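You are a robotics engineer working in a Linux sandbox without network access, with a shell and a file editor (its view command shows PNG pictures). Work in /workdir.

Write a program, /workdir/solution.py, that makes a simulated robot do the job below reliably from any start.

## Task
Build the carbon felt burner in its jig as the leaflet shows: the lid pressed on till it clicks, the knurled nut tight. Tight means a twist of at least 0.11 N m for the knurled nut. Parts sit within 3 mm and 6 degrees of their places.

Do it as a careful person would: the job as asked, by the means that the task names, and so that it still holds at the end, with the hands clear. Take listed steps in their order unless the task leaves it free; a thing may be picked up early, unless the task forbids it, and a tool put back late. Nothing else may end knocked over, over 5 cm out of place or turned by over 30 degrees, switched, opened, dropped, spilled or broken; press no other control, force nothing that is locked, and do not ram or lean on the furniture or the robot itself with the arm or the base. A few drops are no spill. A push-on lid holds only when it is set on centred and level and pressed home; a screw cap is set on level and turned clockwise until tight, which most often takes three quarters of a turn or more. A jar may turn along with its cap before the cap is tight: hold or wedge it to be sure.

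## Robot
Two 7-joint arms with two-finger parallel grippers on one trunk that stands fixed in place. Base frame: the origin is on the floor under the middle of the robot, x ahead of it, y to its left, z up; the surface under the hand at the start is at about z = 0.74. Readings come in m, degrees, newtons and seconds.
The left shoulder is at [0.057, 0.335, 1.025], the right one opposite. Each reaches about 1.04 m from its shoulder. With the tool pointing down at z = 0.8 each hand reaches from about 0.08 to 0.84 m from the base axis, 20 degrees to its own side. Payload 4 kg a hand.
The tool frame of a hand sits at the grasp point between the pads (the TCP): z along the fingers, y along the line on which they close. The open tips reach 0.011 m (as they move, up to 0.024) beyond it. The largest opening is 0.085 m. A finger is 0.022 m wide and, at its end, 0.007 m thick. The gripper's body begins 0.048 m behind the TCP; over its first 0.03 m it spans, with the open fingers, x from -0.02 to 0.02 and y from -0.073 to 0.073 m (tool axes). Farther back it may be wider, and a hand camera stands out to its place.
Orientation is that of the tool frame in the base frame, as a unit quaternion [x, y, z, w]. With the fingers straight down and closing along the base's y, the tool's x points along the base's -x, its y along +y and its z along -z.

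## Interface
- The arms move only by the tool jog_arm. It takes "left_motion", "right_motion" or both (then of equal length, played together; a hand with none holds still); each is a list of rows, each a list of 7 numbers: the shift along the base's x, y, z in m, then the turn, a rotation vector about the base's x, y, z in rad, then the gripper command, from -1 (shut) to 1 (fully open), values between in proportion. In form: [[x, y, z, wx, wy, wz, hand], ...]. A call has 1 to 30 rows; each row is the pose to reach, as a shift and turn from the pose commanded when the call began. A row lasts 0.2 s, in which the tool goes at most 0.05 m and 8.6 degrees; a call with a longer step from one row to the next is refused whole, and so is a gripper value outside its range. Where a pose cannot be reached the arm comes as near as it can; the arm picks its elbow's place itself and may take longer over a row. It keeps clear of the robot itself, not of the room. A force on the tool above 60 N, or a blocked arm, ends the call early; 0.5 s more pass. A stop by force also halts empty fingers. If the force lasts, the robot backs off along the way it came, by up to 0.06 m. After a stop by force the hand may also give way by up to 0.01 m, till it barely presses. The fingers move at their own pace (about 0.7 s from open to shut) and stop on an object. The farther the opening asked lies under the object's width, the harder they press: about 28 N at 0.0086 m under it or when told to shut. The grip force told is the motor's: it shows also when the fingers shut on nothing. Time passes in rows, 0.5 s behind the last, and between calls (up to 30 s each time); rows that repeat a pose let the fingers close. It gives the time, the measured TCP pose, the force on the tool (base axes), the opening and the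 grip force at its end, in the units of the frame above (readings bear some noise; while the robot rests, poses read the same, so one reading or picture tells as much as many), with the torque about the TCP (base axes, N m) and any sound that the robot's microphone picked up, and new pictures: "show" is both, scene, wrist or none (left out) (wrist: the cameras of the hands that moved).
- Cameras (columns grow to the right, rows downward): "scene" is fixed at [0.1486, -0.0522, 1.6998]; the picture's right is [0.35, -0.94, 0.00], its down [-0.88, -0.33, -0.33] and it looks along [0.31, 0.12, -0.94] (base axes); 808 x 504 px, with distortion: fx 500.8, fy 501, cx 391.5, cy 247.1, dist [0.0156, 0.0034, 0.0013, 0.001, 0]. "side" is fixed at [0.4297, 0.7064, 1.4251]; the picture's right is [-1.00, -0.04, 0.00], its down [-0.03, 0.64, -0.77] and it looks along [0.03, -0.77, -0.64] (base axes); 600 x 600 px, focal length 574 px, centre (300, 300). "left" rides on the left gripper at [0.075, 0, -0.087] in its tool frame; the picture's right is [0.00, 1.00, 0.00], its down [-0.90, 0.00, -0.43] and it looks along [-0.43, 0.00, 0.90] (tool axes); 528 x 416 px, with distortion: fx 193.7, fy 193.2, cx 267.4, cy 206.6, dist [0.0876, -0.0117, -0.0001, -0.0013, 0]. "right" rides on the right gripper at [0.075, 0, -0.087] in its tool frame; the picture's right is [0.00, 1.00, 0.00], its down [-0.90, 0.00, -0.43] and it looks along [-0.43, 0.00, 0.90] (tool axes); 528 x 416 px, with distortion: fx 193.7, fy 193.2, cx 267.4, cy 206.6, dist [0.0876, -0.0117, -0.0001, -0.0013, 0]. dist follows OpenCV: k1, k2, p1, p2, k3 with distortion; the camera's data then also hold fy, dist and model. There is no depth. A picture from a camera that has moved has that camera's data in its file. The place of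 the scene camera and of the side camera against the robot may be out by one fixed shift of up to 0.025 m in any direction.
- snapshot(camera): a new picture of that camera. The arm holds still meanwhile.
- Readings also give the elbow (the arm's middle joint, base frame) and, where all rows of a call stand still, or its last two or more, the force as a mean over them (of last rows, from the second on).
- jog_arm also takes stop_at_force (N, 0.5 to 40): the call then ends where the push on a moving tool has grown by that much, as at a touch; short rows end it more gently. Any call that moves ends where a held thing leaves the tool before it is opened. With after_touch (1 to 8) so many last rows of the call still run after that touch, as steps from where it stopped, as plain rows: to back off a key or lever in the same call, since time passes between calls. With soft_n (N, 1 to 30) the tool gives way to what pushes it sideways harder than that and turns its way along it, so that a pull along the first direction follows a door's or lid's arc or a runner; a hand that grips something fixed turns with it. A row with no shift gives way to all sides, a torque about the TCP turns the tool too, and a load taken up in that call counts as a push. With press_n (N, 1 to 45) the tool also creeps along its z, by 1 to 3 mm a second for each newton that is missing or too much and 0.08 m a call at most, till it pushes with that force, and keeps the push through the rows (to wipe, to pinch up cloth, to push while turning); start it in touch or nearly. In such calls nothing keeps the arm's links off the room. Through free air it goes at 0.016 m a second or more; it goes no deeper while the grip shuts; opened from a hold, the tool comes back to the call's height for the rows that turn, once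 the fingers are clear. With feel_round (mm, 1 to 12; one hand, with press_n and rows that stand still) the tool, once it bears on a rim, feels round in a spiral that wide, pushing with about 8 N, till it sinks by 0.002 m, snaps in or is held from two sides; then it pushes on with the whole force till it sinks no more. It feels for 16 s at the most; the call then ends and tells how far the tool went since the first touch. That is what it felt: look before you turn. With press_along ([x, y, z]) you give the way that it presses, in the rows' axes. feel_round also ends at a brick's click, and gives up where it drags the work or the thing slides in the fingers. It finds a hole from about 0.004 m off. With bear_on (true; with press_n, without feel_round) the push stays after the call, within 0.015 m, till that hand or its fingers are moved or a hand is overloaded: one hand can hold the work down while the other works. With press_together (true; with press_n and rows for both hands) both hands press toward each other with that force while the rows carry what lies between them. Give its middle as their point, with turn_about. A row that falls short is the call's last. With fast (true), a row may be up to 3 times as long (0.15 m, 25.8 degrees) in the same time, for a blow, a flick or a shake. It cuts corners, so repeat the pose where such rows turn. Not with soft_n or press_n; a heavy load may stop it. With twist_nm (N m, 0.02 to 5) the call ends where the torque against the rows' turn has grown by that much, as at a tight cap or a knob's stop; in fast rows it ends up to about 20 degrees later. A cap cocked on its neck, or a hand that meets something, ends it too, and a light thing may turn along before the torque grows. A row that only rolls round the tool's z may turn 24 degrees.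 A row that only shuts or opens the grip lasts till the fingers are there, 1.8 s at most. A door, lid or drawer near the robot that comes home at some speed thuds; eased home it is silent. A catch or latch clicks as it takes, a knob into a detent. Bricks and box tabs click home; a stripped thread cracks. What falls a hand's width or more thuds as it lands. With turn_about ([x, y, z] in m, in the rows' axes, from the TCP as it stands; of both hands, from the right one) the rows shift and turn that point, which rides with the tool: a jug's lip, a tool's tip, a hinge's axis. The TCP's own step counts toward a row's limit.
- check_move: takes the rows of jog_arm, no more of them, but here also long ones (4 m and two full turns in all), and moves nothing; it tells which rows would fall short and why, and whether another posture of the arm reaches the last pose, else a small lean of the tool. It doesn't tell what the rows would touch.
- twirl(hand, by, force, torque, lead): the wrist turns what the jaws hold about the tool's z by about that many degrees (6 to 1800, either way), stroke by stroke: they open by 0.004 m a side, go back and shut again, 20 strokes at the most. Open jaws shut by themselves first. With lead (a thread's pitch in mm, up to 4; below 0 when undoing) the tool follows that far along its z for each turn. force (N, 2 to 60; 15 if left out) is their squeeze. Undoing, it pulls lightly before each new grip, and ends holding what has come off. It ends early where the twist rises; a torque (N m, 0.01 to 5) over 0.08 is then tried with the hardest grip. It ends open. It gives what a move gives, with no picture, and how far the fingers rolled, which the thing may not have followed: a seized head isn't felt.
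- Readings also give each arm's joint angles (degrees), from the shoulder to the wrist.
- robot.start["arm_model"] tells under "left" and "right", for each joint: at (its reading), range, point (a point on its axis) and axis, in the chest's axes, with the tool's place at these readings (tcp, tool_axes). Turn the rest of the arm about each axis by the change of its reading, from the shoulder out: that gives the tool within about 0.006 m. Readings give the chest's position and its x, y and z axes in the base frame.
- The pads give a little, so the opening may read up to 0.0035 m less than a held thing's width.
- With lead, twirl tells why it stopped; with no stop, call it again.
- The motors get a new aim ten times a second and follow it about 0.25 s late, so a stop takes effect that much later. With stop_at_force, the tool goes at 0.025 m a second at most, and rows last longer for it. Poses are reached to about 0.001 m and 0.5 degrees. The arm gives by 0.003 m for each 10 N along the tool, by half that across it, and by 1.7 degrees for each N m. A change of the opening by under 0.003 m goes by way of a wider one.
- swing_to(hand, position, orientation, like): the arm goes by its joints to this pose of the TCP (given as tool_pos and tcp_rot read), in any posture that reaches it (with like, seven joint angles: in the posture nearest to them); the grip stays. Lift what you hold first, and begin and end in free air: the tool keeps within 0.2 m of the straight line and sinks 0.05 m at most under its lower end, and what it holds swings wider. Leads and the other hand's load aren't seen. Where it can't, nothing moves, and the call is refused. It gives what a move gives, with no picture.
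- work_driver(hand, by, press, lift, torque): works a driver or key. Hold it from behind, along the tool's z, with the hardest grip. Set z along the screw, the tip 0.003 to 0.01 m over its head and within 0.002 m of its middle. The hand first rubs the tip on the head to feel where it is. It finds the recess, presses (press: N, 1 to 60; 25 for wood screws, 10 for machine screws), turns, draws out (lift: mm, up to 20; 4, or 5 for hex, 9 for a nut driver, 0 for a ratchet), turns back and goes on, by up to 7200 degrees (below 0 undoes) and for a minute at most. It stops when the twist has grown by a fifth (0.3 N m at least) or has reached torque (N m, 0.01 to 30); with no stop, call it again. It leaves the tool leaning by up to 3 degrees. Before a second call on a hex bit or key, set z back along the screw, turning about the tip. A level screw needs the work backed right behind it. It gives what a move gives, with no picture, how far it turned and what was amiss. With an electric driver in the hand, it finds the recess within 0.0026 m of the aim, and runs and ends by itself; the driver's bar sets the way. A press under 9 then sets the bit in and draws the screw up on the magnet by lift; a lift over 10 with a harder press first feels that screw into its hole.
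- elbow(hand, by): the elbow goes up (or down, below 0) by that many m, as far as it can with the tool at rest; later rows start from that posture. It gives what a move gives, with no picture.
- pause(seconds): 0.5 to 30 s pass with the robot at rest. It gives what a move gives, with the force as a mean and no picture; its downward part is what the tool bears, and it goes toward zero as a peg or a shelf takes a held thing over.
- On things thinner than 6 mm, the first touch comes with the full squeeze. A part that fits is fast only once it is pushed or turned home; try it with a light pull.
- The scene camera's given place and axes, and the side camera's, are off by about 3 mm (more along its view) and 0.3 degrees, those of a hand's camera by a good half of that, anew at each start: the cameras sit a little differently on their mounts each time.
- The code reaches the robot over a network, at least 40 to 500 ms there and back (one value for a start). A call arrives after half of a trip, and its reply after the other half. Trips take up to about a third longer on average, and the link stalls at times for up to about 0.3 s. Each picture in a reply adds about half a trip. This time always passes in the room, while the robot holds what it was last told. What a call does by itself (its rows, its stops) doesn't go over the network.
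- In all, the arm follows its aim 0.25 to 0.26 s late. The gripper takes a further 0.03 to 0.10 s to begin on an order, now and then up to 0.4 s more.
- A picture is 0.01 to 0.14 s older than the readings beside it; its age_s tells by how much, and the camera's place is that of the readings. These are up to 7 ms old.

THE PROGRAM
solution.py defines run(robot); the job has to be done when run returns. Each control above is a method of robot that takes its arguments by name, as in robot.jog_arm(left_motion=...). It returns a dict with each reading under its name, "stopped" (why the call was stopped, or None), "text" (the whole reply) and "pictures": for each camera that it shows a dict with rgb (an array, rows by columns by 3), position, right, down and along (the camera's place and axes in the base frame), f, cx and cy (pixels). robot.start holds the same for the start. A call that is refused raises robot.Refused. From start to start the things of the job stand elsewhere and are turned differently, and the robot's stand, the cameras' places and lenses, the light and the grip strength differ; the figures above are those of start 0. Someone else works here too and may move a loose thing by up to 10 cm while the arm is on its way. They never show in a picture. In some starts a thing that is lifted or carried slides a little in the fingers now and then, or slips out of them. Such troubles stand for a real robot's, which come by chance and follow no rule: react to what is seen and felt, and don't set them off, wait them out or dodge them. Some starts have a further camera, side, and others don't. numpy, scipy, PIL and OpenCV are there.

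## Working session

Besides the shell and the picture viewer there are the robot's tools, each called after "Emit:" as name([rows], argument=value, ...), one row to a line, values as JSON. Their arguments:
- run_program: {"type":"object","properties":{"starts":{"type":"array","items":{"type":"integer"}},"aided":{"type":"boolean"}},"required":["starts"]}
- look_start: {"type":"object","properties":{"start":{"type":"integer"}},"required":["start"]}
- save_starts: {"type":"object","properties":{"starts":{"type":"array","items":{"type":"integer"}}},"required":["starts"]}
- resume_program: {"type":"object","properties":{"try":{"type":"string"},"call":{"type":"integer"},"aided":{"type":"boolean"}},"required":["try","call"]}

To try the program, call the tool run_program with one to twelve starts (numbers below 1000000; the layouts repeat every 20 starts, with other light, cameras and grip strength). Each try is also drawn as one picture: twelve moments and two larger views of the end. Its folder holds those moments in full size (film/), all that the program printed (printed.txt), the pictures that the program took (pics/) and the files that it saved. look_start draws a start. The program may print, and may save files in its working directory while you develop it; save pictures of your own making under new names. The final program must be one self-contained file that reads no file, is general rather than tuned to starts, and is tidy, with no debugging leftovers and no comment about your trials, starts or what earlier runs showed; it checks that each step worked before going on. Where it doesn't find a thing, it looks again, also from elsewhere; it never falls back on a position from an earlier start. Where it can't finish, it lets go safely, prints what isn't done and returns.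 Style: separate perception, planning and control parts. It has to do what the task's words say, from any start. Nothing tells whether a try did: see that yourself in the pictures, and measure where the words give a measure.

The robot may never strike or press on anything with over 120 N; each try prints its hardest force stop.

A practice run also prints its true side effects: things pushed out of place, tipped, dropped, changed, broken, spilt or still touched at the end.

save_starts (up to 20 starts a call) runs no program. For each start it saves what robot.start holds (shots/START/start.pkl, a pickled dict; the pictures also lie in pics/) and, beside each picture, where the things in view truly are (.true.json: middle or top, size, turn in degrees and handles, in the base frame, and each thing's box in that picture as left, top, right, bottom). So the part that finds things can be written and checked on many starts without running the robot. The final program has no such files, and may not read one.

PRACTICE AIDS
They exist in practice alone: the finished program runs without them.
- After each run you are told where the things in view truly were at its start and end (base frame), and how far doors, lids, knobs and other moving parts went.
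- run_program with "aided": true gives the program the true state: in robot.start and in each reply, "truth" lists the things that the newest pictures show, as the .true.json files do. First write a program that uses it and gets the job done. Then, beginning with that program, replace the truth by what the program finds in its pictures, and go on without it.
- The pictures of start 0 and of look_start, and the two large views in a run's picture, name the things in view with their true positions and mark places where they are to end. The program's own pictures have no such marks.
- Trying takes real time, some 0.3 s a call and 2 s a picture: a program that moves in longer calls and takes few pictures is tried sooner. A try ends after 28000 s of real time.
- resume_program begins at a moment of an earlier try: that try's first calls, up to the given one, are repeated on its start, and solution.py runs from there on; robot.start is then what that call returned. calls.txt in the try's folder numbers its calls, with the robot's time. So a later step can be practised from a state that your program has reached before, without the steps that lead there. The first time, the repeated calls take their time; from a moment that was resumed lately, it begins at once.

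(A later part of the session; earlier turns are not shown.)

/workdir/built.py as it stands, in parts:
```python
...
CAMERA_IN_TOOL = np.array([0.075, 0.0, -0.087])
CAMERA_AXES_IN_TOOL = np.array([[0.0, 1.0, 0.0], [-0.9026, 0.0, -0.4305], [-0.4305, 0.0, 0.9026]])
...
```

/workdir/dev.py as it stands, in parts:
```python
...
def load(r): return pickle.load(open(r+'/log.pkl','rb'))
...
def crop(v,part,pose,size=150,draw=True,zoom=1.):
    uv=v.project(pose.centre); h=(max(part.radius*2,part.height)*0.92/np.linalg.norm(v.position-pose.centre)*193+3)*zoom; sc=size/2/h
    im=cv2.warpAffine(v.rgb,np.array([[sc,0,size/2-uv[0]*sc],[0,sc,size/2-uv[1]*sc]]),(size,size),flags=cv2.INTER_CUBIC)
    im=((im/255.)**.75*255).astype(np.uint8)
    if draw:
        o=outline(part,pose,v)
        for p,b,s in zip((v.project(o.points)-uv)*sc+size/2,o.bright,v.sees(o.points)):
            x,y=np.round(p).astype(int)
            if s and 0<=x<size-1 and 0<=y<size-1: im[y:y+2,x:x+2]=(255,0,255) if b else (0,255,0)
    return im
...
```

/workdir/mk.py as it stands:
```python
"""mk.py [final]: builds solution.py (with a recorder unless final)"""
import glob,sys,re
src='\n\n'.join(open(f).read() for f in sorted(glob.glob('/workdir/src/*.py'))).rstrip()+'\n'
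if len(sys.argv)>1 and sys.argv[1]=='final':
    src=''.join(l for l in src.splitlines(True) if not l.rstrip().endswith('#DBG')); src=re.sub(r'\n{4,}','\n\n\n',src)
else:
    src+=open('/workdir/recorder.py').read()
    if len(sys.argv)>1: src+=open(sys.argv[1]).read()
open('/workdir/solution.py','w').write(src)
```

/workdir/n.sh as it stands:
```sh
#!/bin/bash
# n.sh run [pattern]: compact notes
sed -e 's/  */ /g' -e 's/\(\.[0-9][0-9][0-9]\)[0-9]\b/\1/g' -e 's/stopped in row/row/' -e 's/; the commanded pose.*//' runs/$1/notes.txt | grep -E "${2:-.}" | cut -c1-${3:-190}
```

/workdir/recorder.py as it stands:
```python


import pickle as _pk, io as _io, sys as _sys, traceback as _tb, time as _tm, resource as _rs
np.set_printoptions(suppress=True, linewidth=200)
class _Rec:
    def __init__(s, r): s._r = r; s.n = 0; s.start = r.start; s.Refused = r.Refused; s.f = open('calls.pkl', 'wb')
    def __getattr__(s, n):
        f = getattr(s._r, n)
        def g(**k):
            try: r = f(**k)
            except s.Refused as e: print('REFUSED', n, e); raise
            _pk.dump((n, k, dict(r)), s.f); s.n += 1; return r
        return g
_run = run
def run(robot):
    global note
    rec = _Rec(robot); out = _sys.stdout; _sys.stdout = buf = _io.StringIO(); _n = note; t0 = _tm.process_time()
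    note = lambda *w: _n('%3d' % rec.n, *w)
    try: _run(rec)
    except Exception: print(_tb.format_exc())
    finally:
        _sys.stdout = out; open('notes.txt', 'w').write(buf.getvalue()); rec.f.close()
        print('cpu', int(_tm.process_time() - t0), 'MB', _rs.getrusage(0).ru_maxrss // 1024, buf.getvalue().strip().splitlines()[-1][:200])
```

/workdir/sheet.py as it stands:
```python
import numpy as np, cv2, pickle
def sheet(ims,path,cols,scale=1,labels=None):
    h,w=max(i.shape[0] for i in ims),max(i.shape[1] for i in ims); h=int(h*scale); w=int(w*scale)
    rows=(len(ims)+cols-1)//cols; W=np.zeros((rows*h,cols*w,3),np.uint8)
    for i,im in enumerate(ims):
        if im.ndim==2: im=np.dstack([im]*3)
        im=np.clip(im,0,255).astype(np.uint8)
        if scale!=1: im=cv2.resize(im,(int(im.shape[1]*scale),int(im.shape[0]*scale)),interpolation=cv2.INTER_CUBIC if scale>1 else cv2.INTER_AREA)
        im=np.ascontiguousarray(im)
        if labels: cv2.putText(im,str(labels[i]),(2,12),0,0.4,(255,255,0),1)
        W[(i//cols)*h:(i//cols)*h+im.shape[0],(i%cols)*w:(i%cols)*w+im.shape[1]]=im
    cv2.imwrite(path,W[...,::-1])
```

Emit:
run_program(starts=[294,295,296,297], aided=true)

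```text
start 294: the program ran to its end; ended at 301 s after 186 calls; force stops 0; side effects: none; picture: runs/046_start294/film.png
truly, at the start (base frame, m): brass core tube middle [0.594, 0.079, 0.756], turned -66.0 degrees; carbon felt coil middle [0.552, 0.111, 0.764], turned -144.0 degrees; drilled inner wall middle [0.598, 0.167, 0.752], turned -166.0 degrees; white wick ring middle [0.475, 0.352, 0.751], turned -75.0 degrees; gauze cover middle [0.312, -0.061, 0.755], turned 140.0 degrees; brass flame spreader middle [0.353, 0.02, 0.757], turned -23.0 degrees; brown burner lid middle [0.508, -0.148, 0.75], turned -39.0 degrees; knurled nut middle [0.436, -0.052, 0.758], turned -79.0 degrees; burner tin middle [0.475, 0.1, 0.78], turned -90.0 degrees; felt burner project board middle [0.445, 0.1, 0.752], turned -90.0 degrees; felt burner leaflet middle [0.793, 0.104, 0.873], turned -77.0 degrees; red lead middle [0.584, 0.56, 0.743]; red plug middle [0.702, 0.53, 0.746], turned -90.0 degrees
truly, at the end (base frame, m): brass core tube middle [0.475, 0.101, 0.772], turned -72.0 degrees; carbon felt coil middle [0.552, 0.111, 0.764], turned -144.0 degrees; drilled inner wall middle [0.598, 0.167, 0.752], turned -166.0 degrees; white wick ring middle [0.475, 0.352, 0.751], turned -75.0 degrees; gauze cover middle [0.312, -0.061, 0.755], turned 141.0 degrees; brass flame spreader middle [0.353, 0.02, 0.757], turned -23.0 degrees; brown burner lid middle [0.508, -0.148, 0.75], turned -39.0 degrees; knurled nut middle [0.436, -0.052, 0.758], turned -79.0 degrees; red lead middle [0.584, 0.56, 0.743]; burner tin middle [0.475, 0.1, 0.78], turned -90.0 degrees
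cpu 21 MB 300 183 BUILT brass core tube

start 295: the program ran to its end; ended at 226 s after 135 calls; force stops 0; side effects: none; picture: runs/046_start295/film.png
truly, at the start (base frame, m): brass core tube middle [0.419, 0.158, 0.768], turned -118.0 degrees; carbon felt coil middle [0.242, -0.015, 0.752], turned -120.0 degrees; drilled inner wall middle [0.576, -0.002, 0.752], turned -113.0 degrees; white wick ring middle [0.523, 0.177, 0.763], turned -45.0 degrees; gauze cover middle [0.282, -0.142, 0.756], turned -116.0 degrees; brass flame spreader middle [0.375, -0.193, 0.745], turned 177.0 degrees; brown burner lid middle [0.519, -0.084, 0.762], turned -43.0 degrees; knurled nut middle [0.283, 0.096, 0.758], turned -70.0 degrees; burner tin middle [0.425, 0.05, 0.78], turned -90.0 degrees; felt burner project board middle [0.395, 0.05, 0.752], turned -90.0 degrees; felt burner leaflet middle [0.758, 0.028, 0.873], turned -92.0 degrees; red lead middle [0.534, 0.51, 0.743]; red plug middle [0.652, 0.48, 0.746], turned -90.0 degrees
truly, at the end (base frame, m): brass core tube middle [0.426, 0.049, 0.772], turned -116.0 degrees; carbon felt coil middle [0.242, -0.015, 0.752], turned -120.0 degrees; drilled inner wall middle [0.576, -0.002, 0.752], turned -113.0 degrees; white wick ring middle [0.523, 0.177, 0.763], turned -45.0 degrees; gauze cover middle [0.282, -0.142, 0.756], turned -116.0 degrees; brass flame spreader middle [0.375, -0.193, 0.745], turned 177.0 degrees; brown burner lid middle [0.519, -0.084, 0.762], turned -43.0 degrees; knurled nut middle [0.283, 0.096, 0.758], turned -70.0 degrees; red lead middle [0.534, 0.51, 0.743]; red plug middle [0.652, 0.48, 0.746], turned -90.0 degrees
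cpu 13 MB 294 132 BUILT brass core tube

start 296: the program ran to its end; ended at 197 s after 131 calls; force stops 0; side effects: none; picture: runs/046_start296/film.png
truly, at the start (base frame, m): brass core tube middle [0.512, 0.097, 0.768], turned 104.0 degrees; carbon felt coil middle [0.401, 0.15, 0.752], turned 57.0 degrees; drilled inner wall middle [0.285, 0.021, 0.752], turned 103.0 degrees; white wick ring middle [0.606, -0.108, 0.751], turned 95.0 degrees; gauze cover middle [0.307, -0.173, 0.753], turned 126.0 degrees; brass flame spreader middle [0.444, 0.027, 0.757], turned 34.0 degrees; brown burner lid middle [0.573, -0.19, 0.762], turned -80.0 degrees; knurled nut middle [0.281, -0.364, 0.746], turned 178.0 degrees; burner tin middle [0.475, -0.1, 0.78], turned -90.0 degrees; felt burner project board middle [0.445, -0.1, 0.752], turned -90.0 degrees; felt burner leaflet middle [0.806, -0.166, 0.873], turned -88.0 degrees; red lead middle [0.584, 0.36, 0.743]
truly, at the end (base frame, m): brass core tube middle [0.476, -0.1, 0.772], turned 108.0 degrees; carbon felt coil middle [0.401, 0.15, 0.752], turned 57.0 degrees; drilled inner wall middle [0.285, 0.021, 0.752], turned 103.0 degrees; white wick ring middle [0.606, -0.108, 0.751], turned 95.0 degrees; gauze cover middle [0.306, -0.173, 0.753], turned 126.0 degrees; brass flame spreader middle [0.444, 0.027, 0.757], turned 33.0 degrees; brown burner lid middle [0.573, -0.19, 0.762], turned -81.0 degrees; knurled nut middle [0.281, -0.364, 0.746], turned 178.0 degrees; red lead middle [0.584, 0.36, 0.743]; grey lead middle [0.584, 0.5, 0.742]; burner tin middle [0.475, -0.1, 0.78], turned -90.0 degrees
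cpu 13 MB 293 128 BUILT brass core tube

start 297: the program ran to its end; ended at 333 s after 197 calls; force stops 0; side effects: none; picture: runs/046_start297/film.png
truly, at the start (base frame, m): brass core tube middle [0.282, 0.201, 0.768], turned -141.0 degrees; carbon felt coil middle [0.551, -0.103, 0.752], turned 56.0 degrees; drilled inner wall middle [0.355, 0.224, 0.758], turned -152.0 degrees; white wick ring middle [0.516, -0.012, 0.763], turned 166.0 degrees; gauze cover middle [0.475, -0.115, 0.756], turned 98.0 degrees; brass flame spreader middle [0.427, 0.107, 0.757], turned 89.0 degrees; brown burner lid middle [0.298, 0.021, 0.762], turned -7.0 degrees; knurled nut middle [0.483, -0.168, 0.758], turned -63.0 degrees; burner tin middle [0.425, 0.0, 0.78], turned -90.0 degrees; red lead middle [0.534, 0.46, 0.743]; felt burner project board middle [0.395, 0.0, 0.752], turned -90.0 degrees; red plug middle [0.652, 0.43, 0.746], turned -90.0 degrees; felt burner leaflet middle [0.705, -0.067, 0.873], turned -92.0 degrees; red plug middle [0.652, 0.49, 0.746], turned -90.0 degrees; grey lead middle [0.534, 0.6, 0.742]; grey plug middle [0.651, 0.57, 0.745], turned -90.0 degrees
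truly, at the end (base frame, m): brass core tube middle [0.425, -0.001, 0.772], turned -162.0 degrees; carbon felt coil middle [0.551, -0.103, 0.752], turned 56.0 degrees; drilled inner wall middle [0.355, 0.225, 0.758], turned -152.0 degrees; white wick ring middle [0.516, -0.012, 0.763], turned 166.0 degrees; gauze cover middle [0.475, -0.115, 0.756], turned 98.0 degrees; brass flame spreader middle [0.427, 0.107, 0.757], turned 89.0 degrees; brown burner lid middle [0.298, 0.021, 0.762], turned -7.0 degrees; knurled nut middle [0.483, -0.168, 0.758], turned -63.0 degrees; red lead middle [0.534, 0.46, 0.743]; red plug middle [0.652, 0.43, 0.746], turned -90.0 degrees; grey lead middle [0.534, 0.6, 0.742]
cpu 50 MB 290 194 BUILT brass core tube
```

```bash
cd /workdir; for r in 294 295 296 297; do echo == $r; ./n.sh 046_start$r 'INJ| on | jig |SEATED|FAIL|STUCK|seen|ROOM|SLID|DROP|touch| down|felt \[' 130; done
```

```text
== 294
 75 DROPPED [0.594 0.079 0.865]
101 INJECT beside
104 down [-0.777 -0.202 33.093] [-1.3 0.9 0.8] True
105 felt [ 2.222 4.697 27.193] [-0.2 0.7 0.7] row 5 (left hand): it sank and bears again, or is held from two sides
106 down [ 2.222 4.597 27.193] [0.6 0.1 0.9] True
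107 felt [6.222 6.097 0.093] [-0.5 0. 0. ] row 5 (left hand): it sank and bears again, or is held from two sides
107 STUCK inf
113 set down at [ 0.621 -0.617 -0.106] [0.2 0.4 0.2] 0.012
136 SLID
142 set down at [-0.171 0.866 -0.148] [ 0.8 -0.6 2.3] 0.012
169 down [-0.230 0.670 -0.002] [ 0.5 -0.2 0.1] True
175 touch [ 0.222 0.893 -0.331] [0.4 0. 1.8]
183 seen 0.83
== 295
 77 INJECT beside
 80 down [ 0.213 -0.616 30.996] [0.3 0.1 1.3] True
 81 felt [ 4.013 -3.616 25.396] [0.3 0. 0.8] row 5 (left hand): it sank and bears again, or is held from two sides
 82 down [ 4.013 -3.616 25.396] [ 0.5 -0.7 0.2] True
 83 felt [ 1.113 -2.316 26.196] [-3.6 -5.2 6.5] None
 84 down [ 0.513 -3.316 25.696] [-0.3 -1.1 0.6] True
 85 felt [-6.086 -4.316 -0.003] [-0.4 0.1 0.7] row 5 (left hand): it sank and bears again, or is held from two sides
 85 STUCK inf
 91 set down at [0.717 0.014 0.196] [-0.2 -0.3 -0.3] 0.012
118 down [ 0.114 -0.398 -0.011] [-0.4 0.5 0.9] True
124 touch [ 0.716 -0.308 -0.431] [-0.7 0. 0.8]
132 seen 0.81
== 296
 77 INJECT beside
 80 down [ 0.520 -0.060 32.196] [ 0. 1. -0.3] True
 81 felt [-4.079 -6.460 -0.203] [0. 0.4 0.6] row 5 (left hand): it sank and bears again, or is held from two sides
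 81 STUCK inf
 87 set down at [-0.239 -0.651 -0.103] [ 0.3 -0.3 0.1] 0.012
114 down [ 1.154 -0.161 -0.103] [-0.4 1. 0.8] True
120 touch [ 0.814 -0.246 -0.531] [0.7 0.3 0.5]
128 seen 0.83
== 297
 77 INJECT beside
 81 down [ 0.087 -0.553 -0.006] [ 0.5 -0.2 -0.1] True
 87 touch [ 0.238 0.141 -0.431] [-0.7 0. 0.9]
 95 seen 0.22
117 jig brass core tube [0.434 0.003 0.771] [-0. -0. 1.] 1.01 1.35
137 jig brass core tube [0.434 0.003 0.771] [-0. -0. 1.] 1.01 1.34
153 set down at [ 0.001 0.214 -0.015] [ 0.7 -0.7 0.3] 0.012
180 down [ 0.176 -0.210 -0.202 ] [-0.6 -0.3 -0.1] True
186 touch [-0.261 -0.558 -0.731] [0.4 0.1 0.7]
194 seen 0.77
```

```bash
cd /workdir; rm runs/046_*/calls.pkl; python3 mk.py final; cp solution.py final_b.py; cp -r src src_046; awk 'length>120' solution.py; grep -n 'note(\|DBG\|truth\|open(' solution.py; wc -l solution.py; python3 -c "import solution"; python3 -m pyflakes solution.py 2>&1 | head; python3 - <<'E'
import ast,re
s=open('/workdir/solution.py').read(); t=ast.parse(s)
names=[n.name for n in ast.walk(t) if isinstance(n,(ast.FunctionDef,ast.ClassDef))]+[x.id for n in t.body if isinstance(n,ast.Assign) for tg in n.targets for x in ast.walk(tg) if isinstance(x,ast.Name)]
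print('unused',[n for n in names if len(re.findall(r'\b%s\b'%n,s))<2])
E
sed -n '/def search_jig/,/^# Control: the job/p' solution.py
```

```text
1895 solution.py
python3.13: No module named pyflakes
unused ['run']
    def search_jig(self, part):
        hand = self.take(hands_for(self.bench.tin)[0])
        views = self.near_views(hand, self.bench.tin, CLOSE_VIEWS + FURTHER_VIEWS, 0.86)
        seen = find_in_jig(part, self.bench, views)
        return seen if certainty(seen, views) > CERTAIN else None

    def search_on(self, part, other):
        """Looks for the part on and in another loose one."""
        place, bench = other.pose.centre, replace(self.bench, props=((other.part, other.pose),))
        views = self.near_views(self.take(hands_for(place)[0]), place, CLOSE_VIEWS + FURTHER_VIEWS, 0.86)
        seen = search_part(part, place, views, bench, other.part.radius, np.arange(0, 0.0215, 0.005))
        return seen if seen and certainty(seen, views) > CERTAIN else None

    def looks_for(self, part, last_place):
        """Looks ever more widely; yields a sighting or None for each look."""
        if part in self.room.loose:
            last_place = self.room.loose[part].pose.centre
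            yield self.close_look(part, last_place)
        if last_place is not None:
            yield self.search_round(part, last_place)
            if np.linalg.norm((last_place - self.bench.tin)[:2]) < 0.1:
                yield self.search_jig(part)
        yield self.search_table(part, SURVEY)
        yield self.search_table(part, WIDE_SURVEY)
        yield self.search_jig(part)
        origin = self.bench.tin if last_place is None else last_place
        for other in sorted(self.room.loose.values(), key=lambda seen: np.linalg.norm(seen.pose.centre - origin)):
            if other.part.material != part.material:
                yield self.search_on(part, other)

    def locate(self, part, last_place=None):
        """The part's pose, seen just now from near by."""
        for seen in self.looks_for(part, last_place):
            if seen and sum(np.linalg.norm(seen.pose.centre - miss) < 0.004 for miss in self.misses) < 3:
                pose = settled(part, seen.pose, self.bench)
                pose = upper_end_first(part, pose, self.upper_ends.get(part), self.bench)
                self.room.loose[part] = Sighting(part, pose, seen.score)
                return pose
            self.room.loose.pop(part, None)
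        raise Trouble(f"the {part.name} was not found anywhere that the fingers can get it")

    def confirm(self, part):
        """Counts a part that feels home as built in, unless it shows beside the stud in the open tin."""
        self.forget(part)
        hand = next(hand for hand in self.hands.values() if not hand.parked)
        views = self.burner_views(hand) if part.seat < LID.seat else []
        if views and measure_in_burner(part, self.bench, views).score < 0.6:
            seen = self.search_jig(part)
            if seen and np.linalg.norm((seen.pose.centre - self.bench.tin)[:2]) > 0.005:
                self.room.loose[part] = seen
                return False
        self.bench.built.append(part)
        if views:
            self.bench.tin = (self.bench.tin + measure_tin(self.bench, views)) / 2
        return True


# ======================================================================================
# Control: the job
```

Emit:
run_program(starts=[300,301,302,303,304,305,306,307,308,309])

```text
start 300: the program ran to its end; ended at 960 s after 520 calls; force stops 0; side effects: none; picture: runs/047_start300/film.png
truly, at the start (base frame, m): brass core tube middle [0.488, 0.154, 0.768], turned 41.0 degrees; carbon felt coil middle [0.326, 0.175, 0.764], turned 50.0 degrees; drilled inner wall middle [0.44, 0.116, 0.764], turned 150.0 degrees; white wick ring middle [0.543, 0.227, 0.758], turned -2.0 degrees; gauze cover middle [0.347, -0.107, 0.756], turned -115.0 degrees; brass flame spreader middle [0.586, 0.044, 0.749], turned -20.0 degrees; brown burner lid middle [0.593, -0.023, 0.758], turned -10.0 degrees; knurled nut middle [0.585, -0.125, 0.75], turned 106.0 degrees; burner tin middle [0.475, 0.0, 0.78], turned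 -90.0 degrees; felt burner project board middle [0.445, 0.0, 0.752], turned -90.0 degrees; red lead middle [0.584, 0.46, 0.743]; red plug middle [0.702, 0.43, 0.746], turned -90.0 degrees; felt burner leaflet middle [0.793, 0.076, 0.873], turned -105.0 degrees; red plug middle [0.702, 0.49, 0.746], turned -90.0 degrees
truly, at the end (base frame, m): brass core tube middle [0.475, 0.0, 0.772], turned 39.0 degrees; carbon felt coil middle [0.475, 0.0, 0.768], turned 48.0 degrees; drilled inner wall middle [0.476, -0.001, 0.768], turned 149.0 degrees; white wick ring middle [0.476, 0.0, 0.767], turned -95.0 degrees; gauze cover middle [0.475, 0.0, 0.787], turned -116.0 degrees; brass flame spreader middle [0.475, 0.0, 0.796], turned -18.0 degrees; brown burner lid middle [0.475, 0.0, 0.771], turned -10.0 degrees; knurled nut middle [0.475, 0.0, 0.807], turned 88.0 degrees; red lead middle [0.584, 0.46, 0.743]

start 301: the program ran to its end; ended at 1108 s after 608 calls; force stops 0; side effects: none; picture: runs/047_start301/film.png
truly, at the start (base frame, m): brass core tube middle [0.39, -0.065, 0.768], turned -31.0 degrees; carbon felt coil middle [0.604, 0.18, 0.752], turned 104.0 degrees; drilled inner wall middle [0.345, 0.054, 0.752], turned 86.0 degrees; white wick ring middle [0.637, 0.037, 0.759], turned 103.0 degrees; gauze cover middle [0.458, 0.168, 0.753], turned -41.0 degrees; brass flame spreader middle [0.588, -0.133, 0.757], turned -40.0 degrees; brown burner lid middle [0.41, -0.134, 0.762], turned -157.0 degrees; knurled nut middle [0.641, -0.066, 0.75], turned 98.0 degrees; burner tin middle [0.525, -0.05, 0.78], turned -90.0 degrees; felt burner project board middle [0.495, -0.05, 0.752], turned -90.0 degrees; red lead middle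 [0.634, 0.41, 0.743]; red plug middle [0.752, 0.38, 0.746], turned -90.0 degrees; felt burner leaflet middle [0.834, -0.047, 0.873], turned -82.0 degrees; red plug middle [0.752, 0.44, 0.746], turned -90.0 degrees
truly, at the end (base frame, m): brass core tube middle [0.525, -0.05, 0.772], turned -34.0 degrees; carbon felt coil middle [0.525, -0.05, 0.768], turned 104.0 degrees; drilled inner wall middle [0.525, -0.051, 0.768], turned 85.0 degrees; white wick ring middle [0.525, -0.05, 0.767], turned 102.0 degrees; gauze cover middle [0.525, -0.05, 0.787], turned 55.0 degrees; brass flame spreader middle [0.525, -0.05, 0.796], turned -21.0 degrees; brown burner lid middle [0.525, -0.05, 0.771], turned -158.0 degrees; knurled nut middle [0.525, -0.05, 0.807], turned -125.0 degrees; red lead middle [0.634, 0.41, 0.743]

start 302: the program ran to its end; ended at 825 s after 445 calls; force stops 0; side effects: none; picture: runs/047_start302/film.png
truly, at the start (base frame, m): brass core tube middle [0.614, 0.124, 0.756], turned -51.0 degrees; carbon felt coil middle [0.518, 0.156, 0.764], turned 157.0 degrees; drilled inner wall middle [0.299, -0.08, 0.758], turned 126.0 degrees; white wick ring middle [0.51, -0.219, 0.76], turned 98.0 degrees; gauze cover middle [0.616, 0.03, 0.744], turned 95.0 degrees; brass flame spreader middle [0.323, 0.005, 0.757], turned -40.0 degrees; brown burner lid middle [0.552, -0.108, 0.762], turned 30.0 degrees; knurled nut middle [0.323, -0.19, 0.758], turned 21.0 degrees; felt burner leaflet middle [0.755, -0.11, 0.873], turned -91.0 degrees; burner tin middle [0.475, 0.0, 0.78], turned -90.0 degrees; felt burner project board middle [0.445, 0.0, 0.752], turned -90.0 degrees
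truly, at the end (base frame, m): brass core tube middle [0.475, 0.0, 0.772], turned -52.0 degrees; carbon felt coil middle [0.475, 0.0, 0.768], turned 157.0 degrees; drilled inner wall middle [0.476, 0.0, 0.768], turned 127.0 degrees; white wick ring middle [0.476, 0.0, 0.767], turned 170.0 degrees; gauze cover middle [0.475, 0.0, 0.787], turned 93.0 degrees; brass flame spreader middle [0.476, 0.0, 0.796], turned -38.0 degrees; brown burner lid middle [0.475, 0.0, 0.771], turned 29.0 degrees; knurled nut middle [0.475, 0.0, 0.807], turned -2.0 degrees; red lead middle [0.584, 0.46, 0.743]

start 303: the program ran to its end; ended at 722 s after 375 calls; force stops 0; side effects: none; picture: runs/047_start303/film.png
truly, at the start (base frame, m): brass core tube middle [0.279, 0.217, 0.768], turned -107.0 degrees; carbon felt coil middle [0.512, 0.084, 0.764], turned -175.0 degrees; drilled inner wall middle [0.291, 0.131, 0.764], turned 81.0 degrees; white wick ring middle [0.501, 0.225, 0.763], turned -40.0 degrees; gauze cover middle [0.388, 0.137, 0.756], turned -20.0 degrees; brass flame spreader middle [0.447, -0.142, 0.757], turned 118.0 degrees; brown burner lid middle [0.307, -0.055, 0.762], turned -158.0 degrees; knurled nut middle [0.384, 0.188, 0.758], turned -96.0 degrees; felt burner leaflet middle [0.7, 0.005, 0.873], turned -101.0 degrees; burner tin middle [0.425, 0.05, 0.78], turned -90.0 degrees; felt burner project board middle [0.395, 0.05, 0.752], turned -90.0 degrees; red lead middle [0.534, 0.51, 0.743]; red plug middle [0.652, 0.48, 0.746], turned -90.0 degrees; red plug middle [0.652, 0.54, 0.746], turned -90.0 degrees; yellow match box middle [0.845, -0.325, 0.748], turned -75.0 degrees
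truly, at the end (base frame, m): brass core tube middle [0.426, 0.05, 0.772], turned -108.0 degrees; carbon felt coil middle [0.426, 0.05, 0.768], turned -177.0 degrees; drilled inner wall middle [0.426, 0.05, 0.768], turned 78.0 degrees; white wick ring middle [0.425, 0.05, 0.767], turned -42.0 degrees; gauze cover middle [0.426, 0.05, 0.787], turned -7.0 degrees; brass flame spreader middle [0.426, 0.05, 0.796], turned 106.0 degrees; brown burner lid middle [0.425, 0.05, 0.771], turned -158.0 degrees; knurled nut middle [0.425, 0.05, 0.807], turned -121.0 degrees; red lead middle [0.534, 0.51, 0.743]; red plug middle [0.652, 0.48, 0.746], turned -90.0 degrees

start 304: the program ran to its end; ended at 940 s after 435 calls; force stops 0; side effects: none; picture: runs/047_start304/film.png
truly, at the start (base frame, m): brass core tube middle [0.555, -0.216, 0.768], turned -9.0 degrees; carbon felt coil middle [0.561, 0.101, 0.764], turned -137.0 degrees; drilled inner wall middle [0.336, -0.174, 0.752], turned -98.0 degrees; white wick ring middle [0.474, 0.133, 0.757], turned -161.0 degrees; gauze cover middle [0.482, -0.333, 0.744], turned 117.0 degrees; brass flame spreader middle [0.449, -0.145, 0.757], turned -76.0 degrees; brown burner lid middle [0.645, 0.048, 0.758], turned -36.0 degrees; knurled nut middle [0.675, -0.209, 0.746], turned 40.0 degrees; felt burner project board middle [0.495, -0.1, 0.752], turned -90.0 degrees; burner tin middle [0.525, -0.1, 0.78], turned -90.0 degrees
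truly, at the end (base frame, m): brass core tube middle [0.525, -0.1, 0.772], turned -10.0 degrees; carbon felt coil middle [0.525, -0.099, 0.768], turned -138.0 degrees; drilled inner wall middle [0.525, -0.1, 0.768], turned -99.0 degrees; white wick ring middle [0.525, -0.1, 0.767], turned 109.0 degrees; gauze cover middle [0.526, -0.1, 0.787], turned -164.0 degrees; brass flame spreader middle [0.526, -0.1, 0.796], turned -74.0 degrees; brown burner lid middle [0.525, -0.1, 0.771], turned -36.0 degrees; knurled nut middle [0.525, -0.1, 0.807], turned 17.0 degrees; red lead middle [0.634, 0.36, 0.743]; grey lead middle [0.634, 0.5, 0.742]

start 305: the program ran to its end; ended at 805 s after 406 calls; force stops 0; side effects: none; picture: runs/047_start305/film.png
truly, at the start (base frame, m): brass core tube middle [0.361, 0.066, 0.768], turned -89.0 degrees; carbon felt coil middle [0.401, 0.056, 0.764], turned 66.0 degrees; drilled inner wall middle [0.571, 0.268, 0.758], turned -154.0 degrees; white wick ring middle [0.452, 0.311, 0.751], turned 44.0 degrees; gauze cover middle [0.379, -0.251, 0.744], turned -137.0 degrees; brass flame spreader middle [0.282, 0.211, 0.745], turned -44.0 degrees; brown burner lid middle [0.608, 0.121, 0.75], turned 27.0 degrees; knurled nut middle [0.322, 0.06, 0.758], turned -156.0 degrees; red lead middle [0.584, 0.51, 0.743]; red plug middle [0.702, 0.48, 0.746], turned -90.0 degrees; red plug middle [0.702, 0.54, 0.746], turned -90.0 degrees; burner tin middle [0.475, 0.05, 0.78], turned -90.0 degrees; felt burner project board middle [0.445, 0.05, 0.752], turned -90.0 degrees; grey lead middle [0.584, 0.65, 0.742]; grey plug middle [0.701, 0.62, 0.745], turned -90.0 degrees
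truly, at the end (base frame, m): brass core tube middle [0.475, 0.05, 0.772], turned -93.0 degrees; carbon felt coil middle [0.475, 0.049, 0.768], turned 65.0 degrees; drilled inner wall middle [0.475, 0.049, 0.768], turned 144.0 degrees; white wick ring middle [0.475, 0.049, 0.767], turned 3.0 degrees; gauze cover middle [0.475, 0.05, 0.787], turned -138.0 degrees; brass flame spreader middle [0.475, 0.05, 0.796], turned -46.0 degrees; brown burner lid middle [0.475, 0.05, 0.771], turned 27.0 degrees; knurled nut middle [0.475, 0.05, 0.807], turned -175.0 degrees; red lead middle [0.584, 0.51, 0.743]

start 306: the program ran to its end; ended at 678 s after 366 calls; force stops 0; side effects: none; picture: runs/047_start306/film.png
truly, at the start (base frame, m): brass core tube middle [0.341, 0.072, 0.756], turned 69.0 degrees; carbon felt coil middle [0.447, 0.316, 0.752], turned -175.0 degrees; drilled inner wall middle [0.47, 0.136, 0.764], turned -145.0 degrees; white wick ring middle [0.399, 0.053, 0.763], turned -56.0 degrees; gauze cover middle [0.521, -0.252, 0.744], turned -79.0 degrees; brass flame spreader middle [0.65, -0.144, 0.745], turned -62.0 degrees; brown burner lid middle [0.497, 0.208, 0.762], turned 8.0 degrees; knurled nut middle [0.502, -0.017, 0.758], turned 140.0 degrees; burner tin middle [0.525, 0.05, 0.78], turned -90.0 degrees; felt burner project board middle [0.495, 0.05, 0.752], turned -90.0 degrees; felt burner leaflet middle [0.806, -0.008, 0.873], turned -85.0 degrees; red lead middle [0.634, 0.51, 0.743]
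truly, at the end (base frame, m): brass core tube middle [0.525, 0.049, 0.772], turned 69.0 degrees; carbon felt coil middle [0.526, 0.049, 0.768], turned -176.0 degrees; drilled inner wall middle [0.526, 0.048, 0.768], turned 146.0 degrees; white wick ring middle [0.525, 0.049, 0.767], turned -57.0 degrees; gauze cover middle [0.525, 0.05, 0.787], turned -80.0 degrees; brass flame spreader middle [0.525, 0.05, 0.796], turned -79.0 degrees; brown burner lid middle [0.525, 0.05, 0.771], turned 8.0 degrees; knurled nut middle [0.525, 0.05, 0.807], turned -167.0 degrees; red lead middle [0.634, 0.51, 0.743]

start 307: the program ran to its end; ended at 760 s after 402 calls; force stops 0; side effects: none; picture: runs/047_start307/film.png
truly, at the start (base frame, m): brass core tube middle [0.52, 0.0, 0.768], turned -64.0 degrees; carbon felt coil middle [0.561, 0.097, 0.752], turned -129.0 degrees; drilled inner wall middle [0.465, 0.203, 0.752], turned -35.0 degrees; white wick ring middle [0.293, -0.164, 0.763], turned -73.0 degrees; gauze cover middle [0.295, 0.086, 0.756], turned -107.0 degrees; brass flame spreader middle [0.231, -0.257, 0.745], turned 154.0 degrees; brown burner lid middle [0.558, -0.188, 0.75], turned 135.0 degrees; knurled nut middle [0.373, -0.208, 0.758], turned -80.0 degrees; red lead middle [0.534, 0.41, 0.743]; burner tin middle [0.425, -0.05, 0.78], turned -90.0 degrees; red plug middle [0.652, 0.38, 0.746], turned -90.0 degrees; felt burner project board middle [0.395, -0.05, 0.752], turned -90.0 degrees; red plug middle [0.652, 0.44, 0.746], turned -90.0 degrees; felt burner leaflet middle [0.739, -0.044, 0.873], turned -97.0 degrees; grey lead middle [0.534, 0.55, 0.742]; grey plug middle [0.651, 0.52, 0.745], turned -90.0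 degrees
truly, at the end (base frame, m): brass core tube middle [0.425, -0.05, 0.772], turned -66.0 degrees; carbon felt coil middle [0.426, -0.051, 0.768], turned -130.0 degrees; drilled inner wall middle [0.425, -0.051, 0.768], turned -85.0 degrees; white wick ring middle [0.425, -0.05, 0.767], turned -73.0 degrees; gauze cover middle [0.425, -0.05, 0.787], turned -107.0 degrees; brass flame spreader middle [0.425, -0.05, 0.796], turned 152.0 degrees; brown burner lid middle [0.425, -0.05, 0.771], turned 134.0 degrees; knurled nut middle [0.425, -0.05, 0.807], turned -101.0 degrees; red lead middle [0.534, 0.41, 0.743]; grey lead middle [0.534, 0.55, 0.742]; red plug middle [0.652, 0.38, 0.746], turned -90.0 degrees; red plug middle [0.652, 0.44, 0.746], turned -90.0 degrees

start 308: the program ran to its end; ended at 698 s after 372 calls; force stops 0; side effects: none; picture: runs/047_start308/film.png
truly, at the start (base frame, m): brass core tube middle [0.345, 0.272, 0.756], turned -107.0 degrees; carbon felt coil middle [0.503, -0.017, 0.764], turned 73.0 degrees; drilled inner wall middle [0.331, 0.226, 0.764], turned -49.0 degrees; white wick ring middle [0.421, -0.059, 0.763], turned -112.0 degrees; gauze cover middle [0.39, -0.23, 0.744], turned -8.0 degrees; brass flame spreader middle [0.353, -0.158, 0.757], turned -46.0 degrees; brown burner lid middle [0.52, -0.1, 0.762], turned 158.0 degrees; knurled nut middle [0.562, 0.069, 0.746], turned 28.0 degrees; burner tin middle [0.425, 0.05, 0.78], turned -90.0 degrees; felt burner project board middle [0.395, 0.05, 0.752], turned -90.0 degrees; felt burner leaflet middle [0.742, 0.082, 0.873], turned -81.0 degrees; red lead middle [0.534, 0.51, 0.743]; red plug middle [0.652, 0.48, 0.746],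 turned -90.0 degrees; red plug middle [0.652, 0.54, 0.746], turned -90.0 degrees
truly, at the end (base frame, m): brass core tube middle [0.425, 0.05, 0.772], turned -108.0 degrees; carbon felt coil middle [0.425, 0.051, 0.768], turned 74.0 degrees; drilled inner wall middle [0.426, 0.05, 0.768], turned -50.0 degrees; white wick ring middle [0.425, 0.051, 0.767], turned -103.0 degrees; gauze cover middle [0.425, 0.05, 0.787], turned -9.0 degrees; brass flame spreader middle [0.425, 0.05, 0.796], turned -47.0 degrees; brown burner lid middle [0.425, 0.05, 0.771], turned 153.0 degrees; knurled nut middle [0.425, 0.05, 0.807], turned 7.0 degrees; red lead middle [0.534, 0.51, 0.743]; red plug middle [0.652, 0.48, 0.746], turned -90.0 degrees

start 309: the program ran to its end; ended at 1018 s after 589 calls; force stops 0; side effects: none; picture: runs/047_start309/film.png
truly, at the start (base frame, m): brass core tube middle [0.544, -0.111, 0.746], turned -90.0 degrees; carbon felt coil middle [0.407, -0.138, 0.764], turned -173.0 degrees; drilled inner wall middle [0.243, -0.052, 0.752], turned -97.0 degrees; white wick ring middle [0.515, -0.213, 0.763], turned 24.0 degrees; gauze cover middle [0.433, -0.353, 0.744], turned -53.0 degrees; brass flame spreader middle [0.522, -0.033, 0.757], turned -32.0 degrees; brown burner lid middle [0.459, 0.139, 0.762], turned 179.0 degrees; knurled nut middle [0.293, 0.059, 0.758], turned 60.0 degrees; burner tin middle [0.425, -0.05, 0.78], turned -90.0 degrees; felt burner project board middle [0.395, -0.05, 0.752], turned -90.0 degrees; felt burner leaflet middle [0.687, -0.111, 0.873], turned -90.0 degrees; red lead middle [0.534, 0.41, 0.743]
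truly, at the end (base frame, m): brass core tube middle [0.425, -0.05, 0.772], turned -79.0 degrees; carbon felt coil middle [0.425, -0.049, 0.768], turned -174.0 degrees; drilled inner wall middle [0.425, -0.049, 0.768], turned -101.0 degrees; white wick ring middle [0.425, -0.049, 0.767], turned 23.0 degrees; gauze cover middle [0.426, -0.05, 0.787], turned -85.0 degrees; brass flame spreader middle [0.425, -0.05, 0.797], turned 58.0 degrees; brown burner lid middle [0.425, -0.05, 0.772], turned 152.0 degrees; knurled nut middle [0.425, -0.05, 0.808], turned -119.0 degrees; red lead middle [0.534, 0.41, 0.743]; grey lead middle [0.534, 0.55, 0.742]; red plug middle [0.652, 0.38, 0.746], turned -90.0 degrees; red plug middle [0.652, 0.44, 0.746], turned -90.0 degrees
```

```bash
cd /workdir; wc -c runs/047_*/printed.txt; ls runs/047_start309; tail -5 runs/047_start309/calls.txt; cut -d' ' -f4- runs/047_*/calls.txt | sort | uniq -c; ls runs/047_start309/pics | tail -4; for r in runs/047_*; do echo $r twirls $(grep -c twirl $r/calls.txt) pics $(grep -c snapshot $r/calls.txt); done
```

```text
0 runs/047_start300/printed.txt
0 runs/047_start301/printed.txt
0 runs/047_start302/printed.txt
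0 runs/047_start303/printed.txt
0 runs/047_start304/printed.txt
0 runs/047_start305/printed.txt
0 runs/047_start306/printed.txt
0 runs/047_start307/printed.txt
0 runs/047_start308/printed.txt
0 runs/047_start309/printed.txt
0 total
calls.txt
film
film.png
pics
printed.txt
solution.py
585 1007.6 s jog_arm
586 1008.8 s jog_arm
587 1009.7 s jog_arm
588 1011.1 s jog_arm
589 1017.7 s swing_to
    233 check_move
   3425 jog_arm
    740 snapshot
     90 swing_to
     30 twirl
570_left.json
570_left.png
575_left.json
575_left.png
runs/047_start300 twirls 3 pics 82
runs/047_start301 twirls 3 pics 102
runs/047_start302 twirls 3 pics 72
runs/047_start303 twirls 3 pics 62
runs/047_start304 twirls 3 pics 75
runs/047_start305 twirls 3 pics 67
runs/047_start306 twirls 3 pics 62
runs/047_start307 twirls 3 pics 62
runs/047_start308 twirls 3 pics 62
runs/047_start309 twirls 3 pics 94
```

View /workdir/runs/047_start309/film.png

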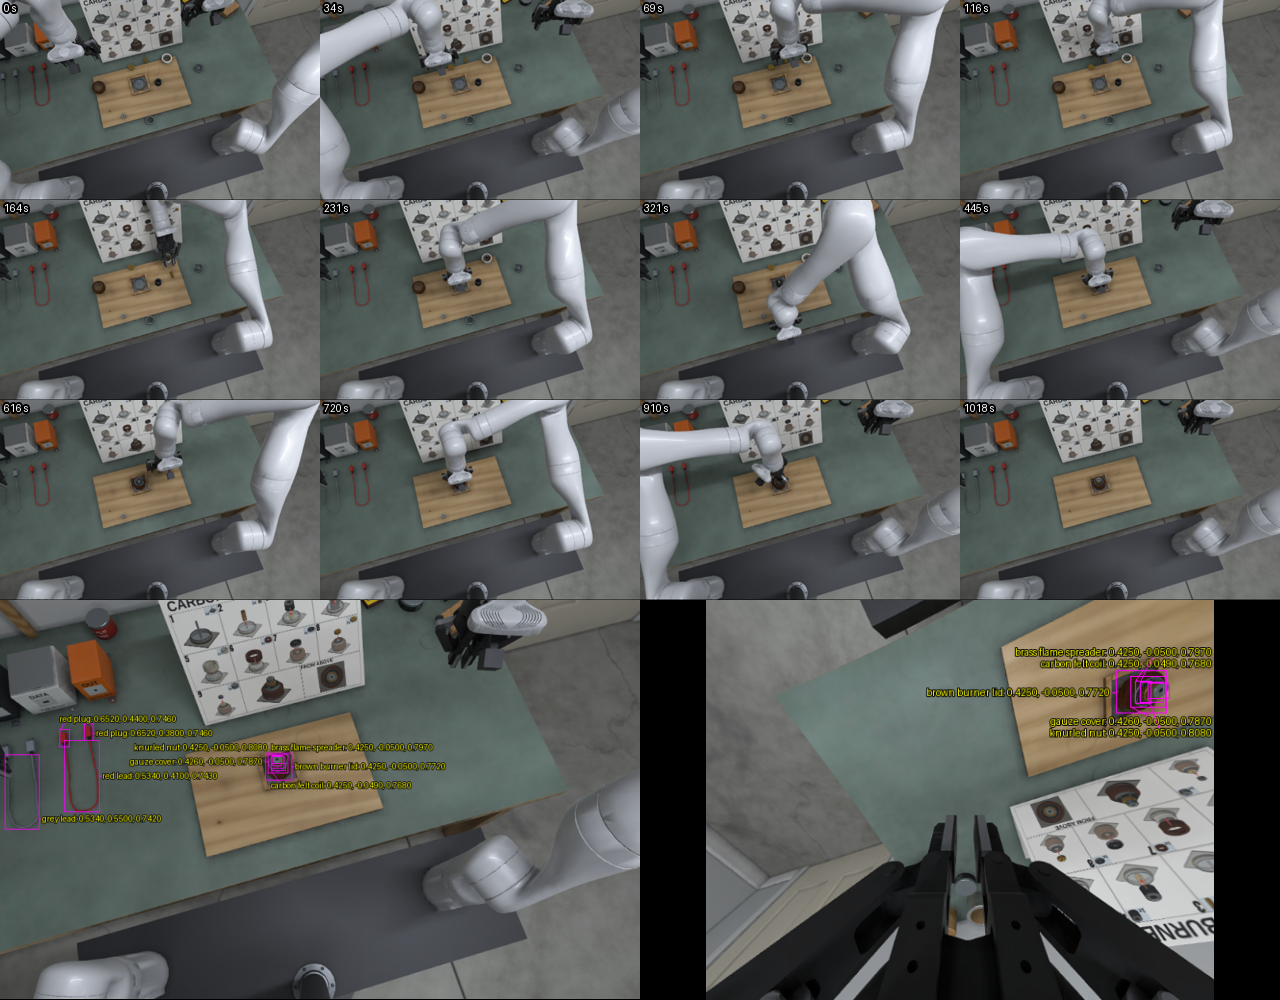

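```bash
cd /workdir; cat runs/047_start309/pics/575_left.json | head -c 600; echo; cat > seq.py <<'E'
"""seq.py PREFIX: kinds of looks per try, from the pictures' camera places"""
from dev import *
import json
for r in sorted(glob.glob('runs/%s*'%sys.argv[1])):
    F=sorted((int(os.path.basename(f).split('_')[0]),f) for f in glob.glob(r+'/pics/*.json') if f.endswith(('left.json','right.json')))
    out=[]; F=[x for x in F if x[0]>0][22:]
    for n,f in F:
        j=json.load(open(f)); A=np.array([j['right'],j['down'],j['along']]); R=A.T@CAMERA_AXES_IN_TOOL; p=np.array(j['position'])-R@CAMERA_IN_TOOL
        k='S' if p[2]>.9 else 'h' if abs(p[2]-.865)<.003 else 'g' if p[2]<.808 else 'b' if abs(p[2]-.84)<.002 else 'c'
        out.append(k+('%d(%.2f,%.2f)'%(n,p[0],p[1]) if k=='g' else ''))
    print(r[5:],''.join(out).replace('h','h '))
E
python3 seq.py 047
```

```text
{"position": [0.3502, -0.0474, 0.9512], "right": [0.006, 1.0, 0.0021], "down": [0.9021, -0.0063, 0.4315], "along": [0.4315, -0.0007, -0.9021], "f": 193.7, "cx": 267.4, "cy": 206.6, "fy": 193.2, "dist": [0.0876, -0.0117, -0.0001, -0.0013, 0], "model": "radial", "age_s": 0.025}
047_start300 ccg91(0.49,0.15)h cbccg136(0.33,0.18)h bbccg180(0.44,0.12)h cccccccccg261(0.48,0.12)h bbcccccccg343(0.48,-0.14)h ccg379(0.35,-0.11)h cccccccg452(0.48,0.12)h cccccccg524(0.48,-0.12)h 
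047_start301 ccg87(0.39,-0.07)h bbccg135(0.60,0.18)h bbccccSSSccg214(0.32,0.01)h bbcccccccg295(0.51,0.08)h bbccg338(0.41,-0.13)h cccccccg415(0.51,0.11)h SSScccccccg489(0.52,0.12)h ccg523(0.59,-0.13)SSSccg548(0.59,-0.12)h cccccccg620(0.48,-0.16)h 
047_start302 ccg91(0.61,0.12)h bbccg136(0.52,0.16)h bbcccccccg222(0.45,-0.12)h bbcccccccg303(0.44,-0.13)h bbccg344(0.55,-0.11)h ccg382(0.62,0.03)h ccg415(0.32,0.00)h ccg452(0.32,-0.19)h 
047_start303 ccg90(0.28,0.22)h bbccg136(0.51,0.08)h bbccg180(0.29,0.13)h bbccg223(0.50,0.23)h bbccg268(0.31,-0.05)h cbg306(0.39,0.14)h ccg342(0.45,-0.14)h ccg379(0.38,0.19)h 
047_start304 ccg90(0.56,-0.21)h bbccg138(0.56,0.10)h bbccg184(0.34,-0.17)h bccccccccg268(0.51,0.07)h bbcccccSSSccg337(0.70,0.08)h ccg375(0.48,-0.33)h ccg408(0.45,-0.14)h ccg440(0.68,-0.21)h 
047_start305 ccg92(0.36,0.07)h bbccg137(0.40,0.06)h bbcccccccg219(0.46,0.17)h bbccg261(0.45,0.31)h bbccg303(0.61,0.12)h ccg341(0.38,-0.25)h ccg376(0.28,0.21)h ccg409(0.32,0.06)h 
047_start306 ccg88(0.34,0.07)h bbccg134(0.45,0.32)h bbccg178(0.47,0.14)h bbccg220(0.40,0.05)h bbccg262(0.50,0.21)h ccg301(0.52,-0.25)h ccg334(0.65,-0.14)h ccg367(0.50,-0.02)h 
047_start307 ccg91(0.52,0.00)h bbccg137(0.56,0.10)h bbccg181(0.47,0.20)h bbccg226(0.29,-0.16)h bbccg268(0.56,-0.19)h ccg307(0.30,0.09)h ccg371(0.23,-0.26)h ccg406(0.37,-0.21)h 
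047_start308 ccg89(0.34,0.27)h bbccg138(0.50,-0.02)h bbccg184(0.33,0.23)h bbcbg229(0.42,-0.06)h bbccg271(0.52,-0.10)h ccg307(0.39,-0.23)h ccg340(0.35,-0.16)h ccg375(0.56,0.07)h 
047_start309 ccccccccccccg169(0.43,-0.22)h bbccg212(0.41,-0.14)h bbccSSSccg270(0.22,-0.03)h bbccg311(0.51,-0.21)h bbccg355(0.46,0.14)h ccg393(0.43,-0.35)h ccg426(0.52,-0.03)h SSSccccccccccccg531(0.46,-0.17)h ccg570(0.29,0.06)h 
```

```bash
cd /workdir; cat > ev2.py <<'E'
"""ev2.py out RUN:from:count ...: contact sheet of a try's pictures"""
import sys,glob,os,numpy as np
from PIL import Image,ImageDraw
rows=[]
for a in sys.argv[2:]:
    r,n,k=a.split(':'); F=sorted((int(os.path.basename(f).split('_')[0]),f) for f in glob.glob('runs/%s/pics/*.png'%r)); F=[x for x in F if x[0]>=int(n)]
    row=[]
    for i in map(int,k.split(',')):
        im=Image.open(F[i][1]).convert('RGB').crop((104,40,424,360)); ImageDraw.Draw(im).text((3,3),'%s %d'%(r[-3:],F[i][0]),fill=(255,255,0)); row.append(np.array(im))
    rows.append(np.hstack(row))
Image.fromarray(np.vstack(rows)).save(sys.argv[1])
E
python3 ev2.py ev047.png 047_start301:415:0,1,3,5 047_start301:523:0,1,2,4 047_start309:426:0,1,3,5
```

```text
(no output)
```

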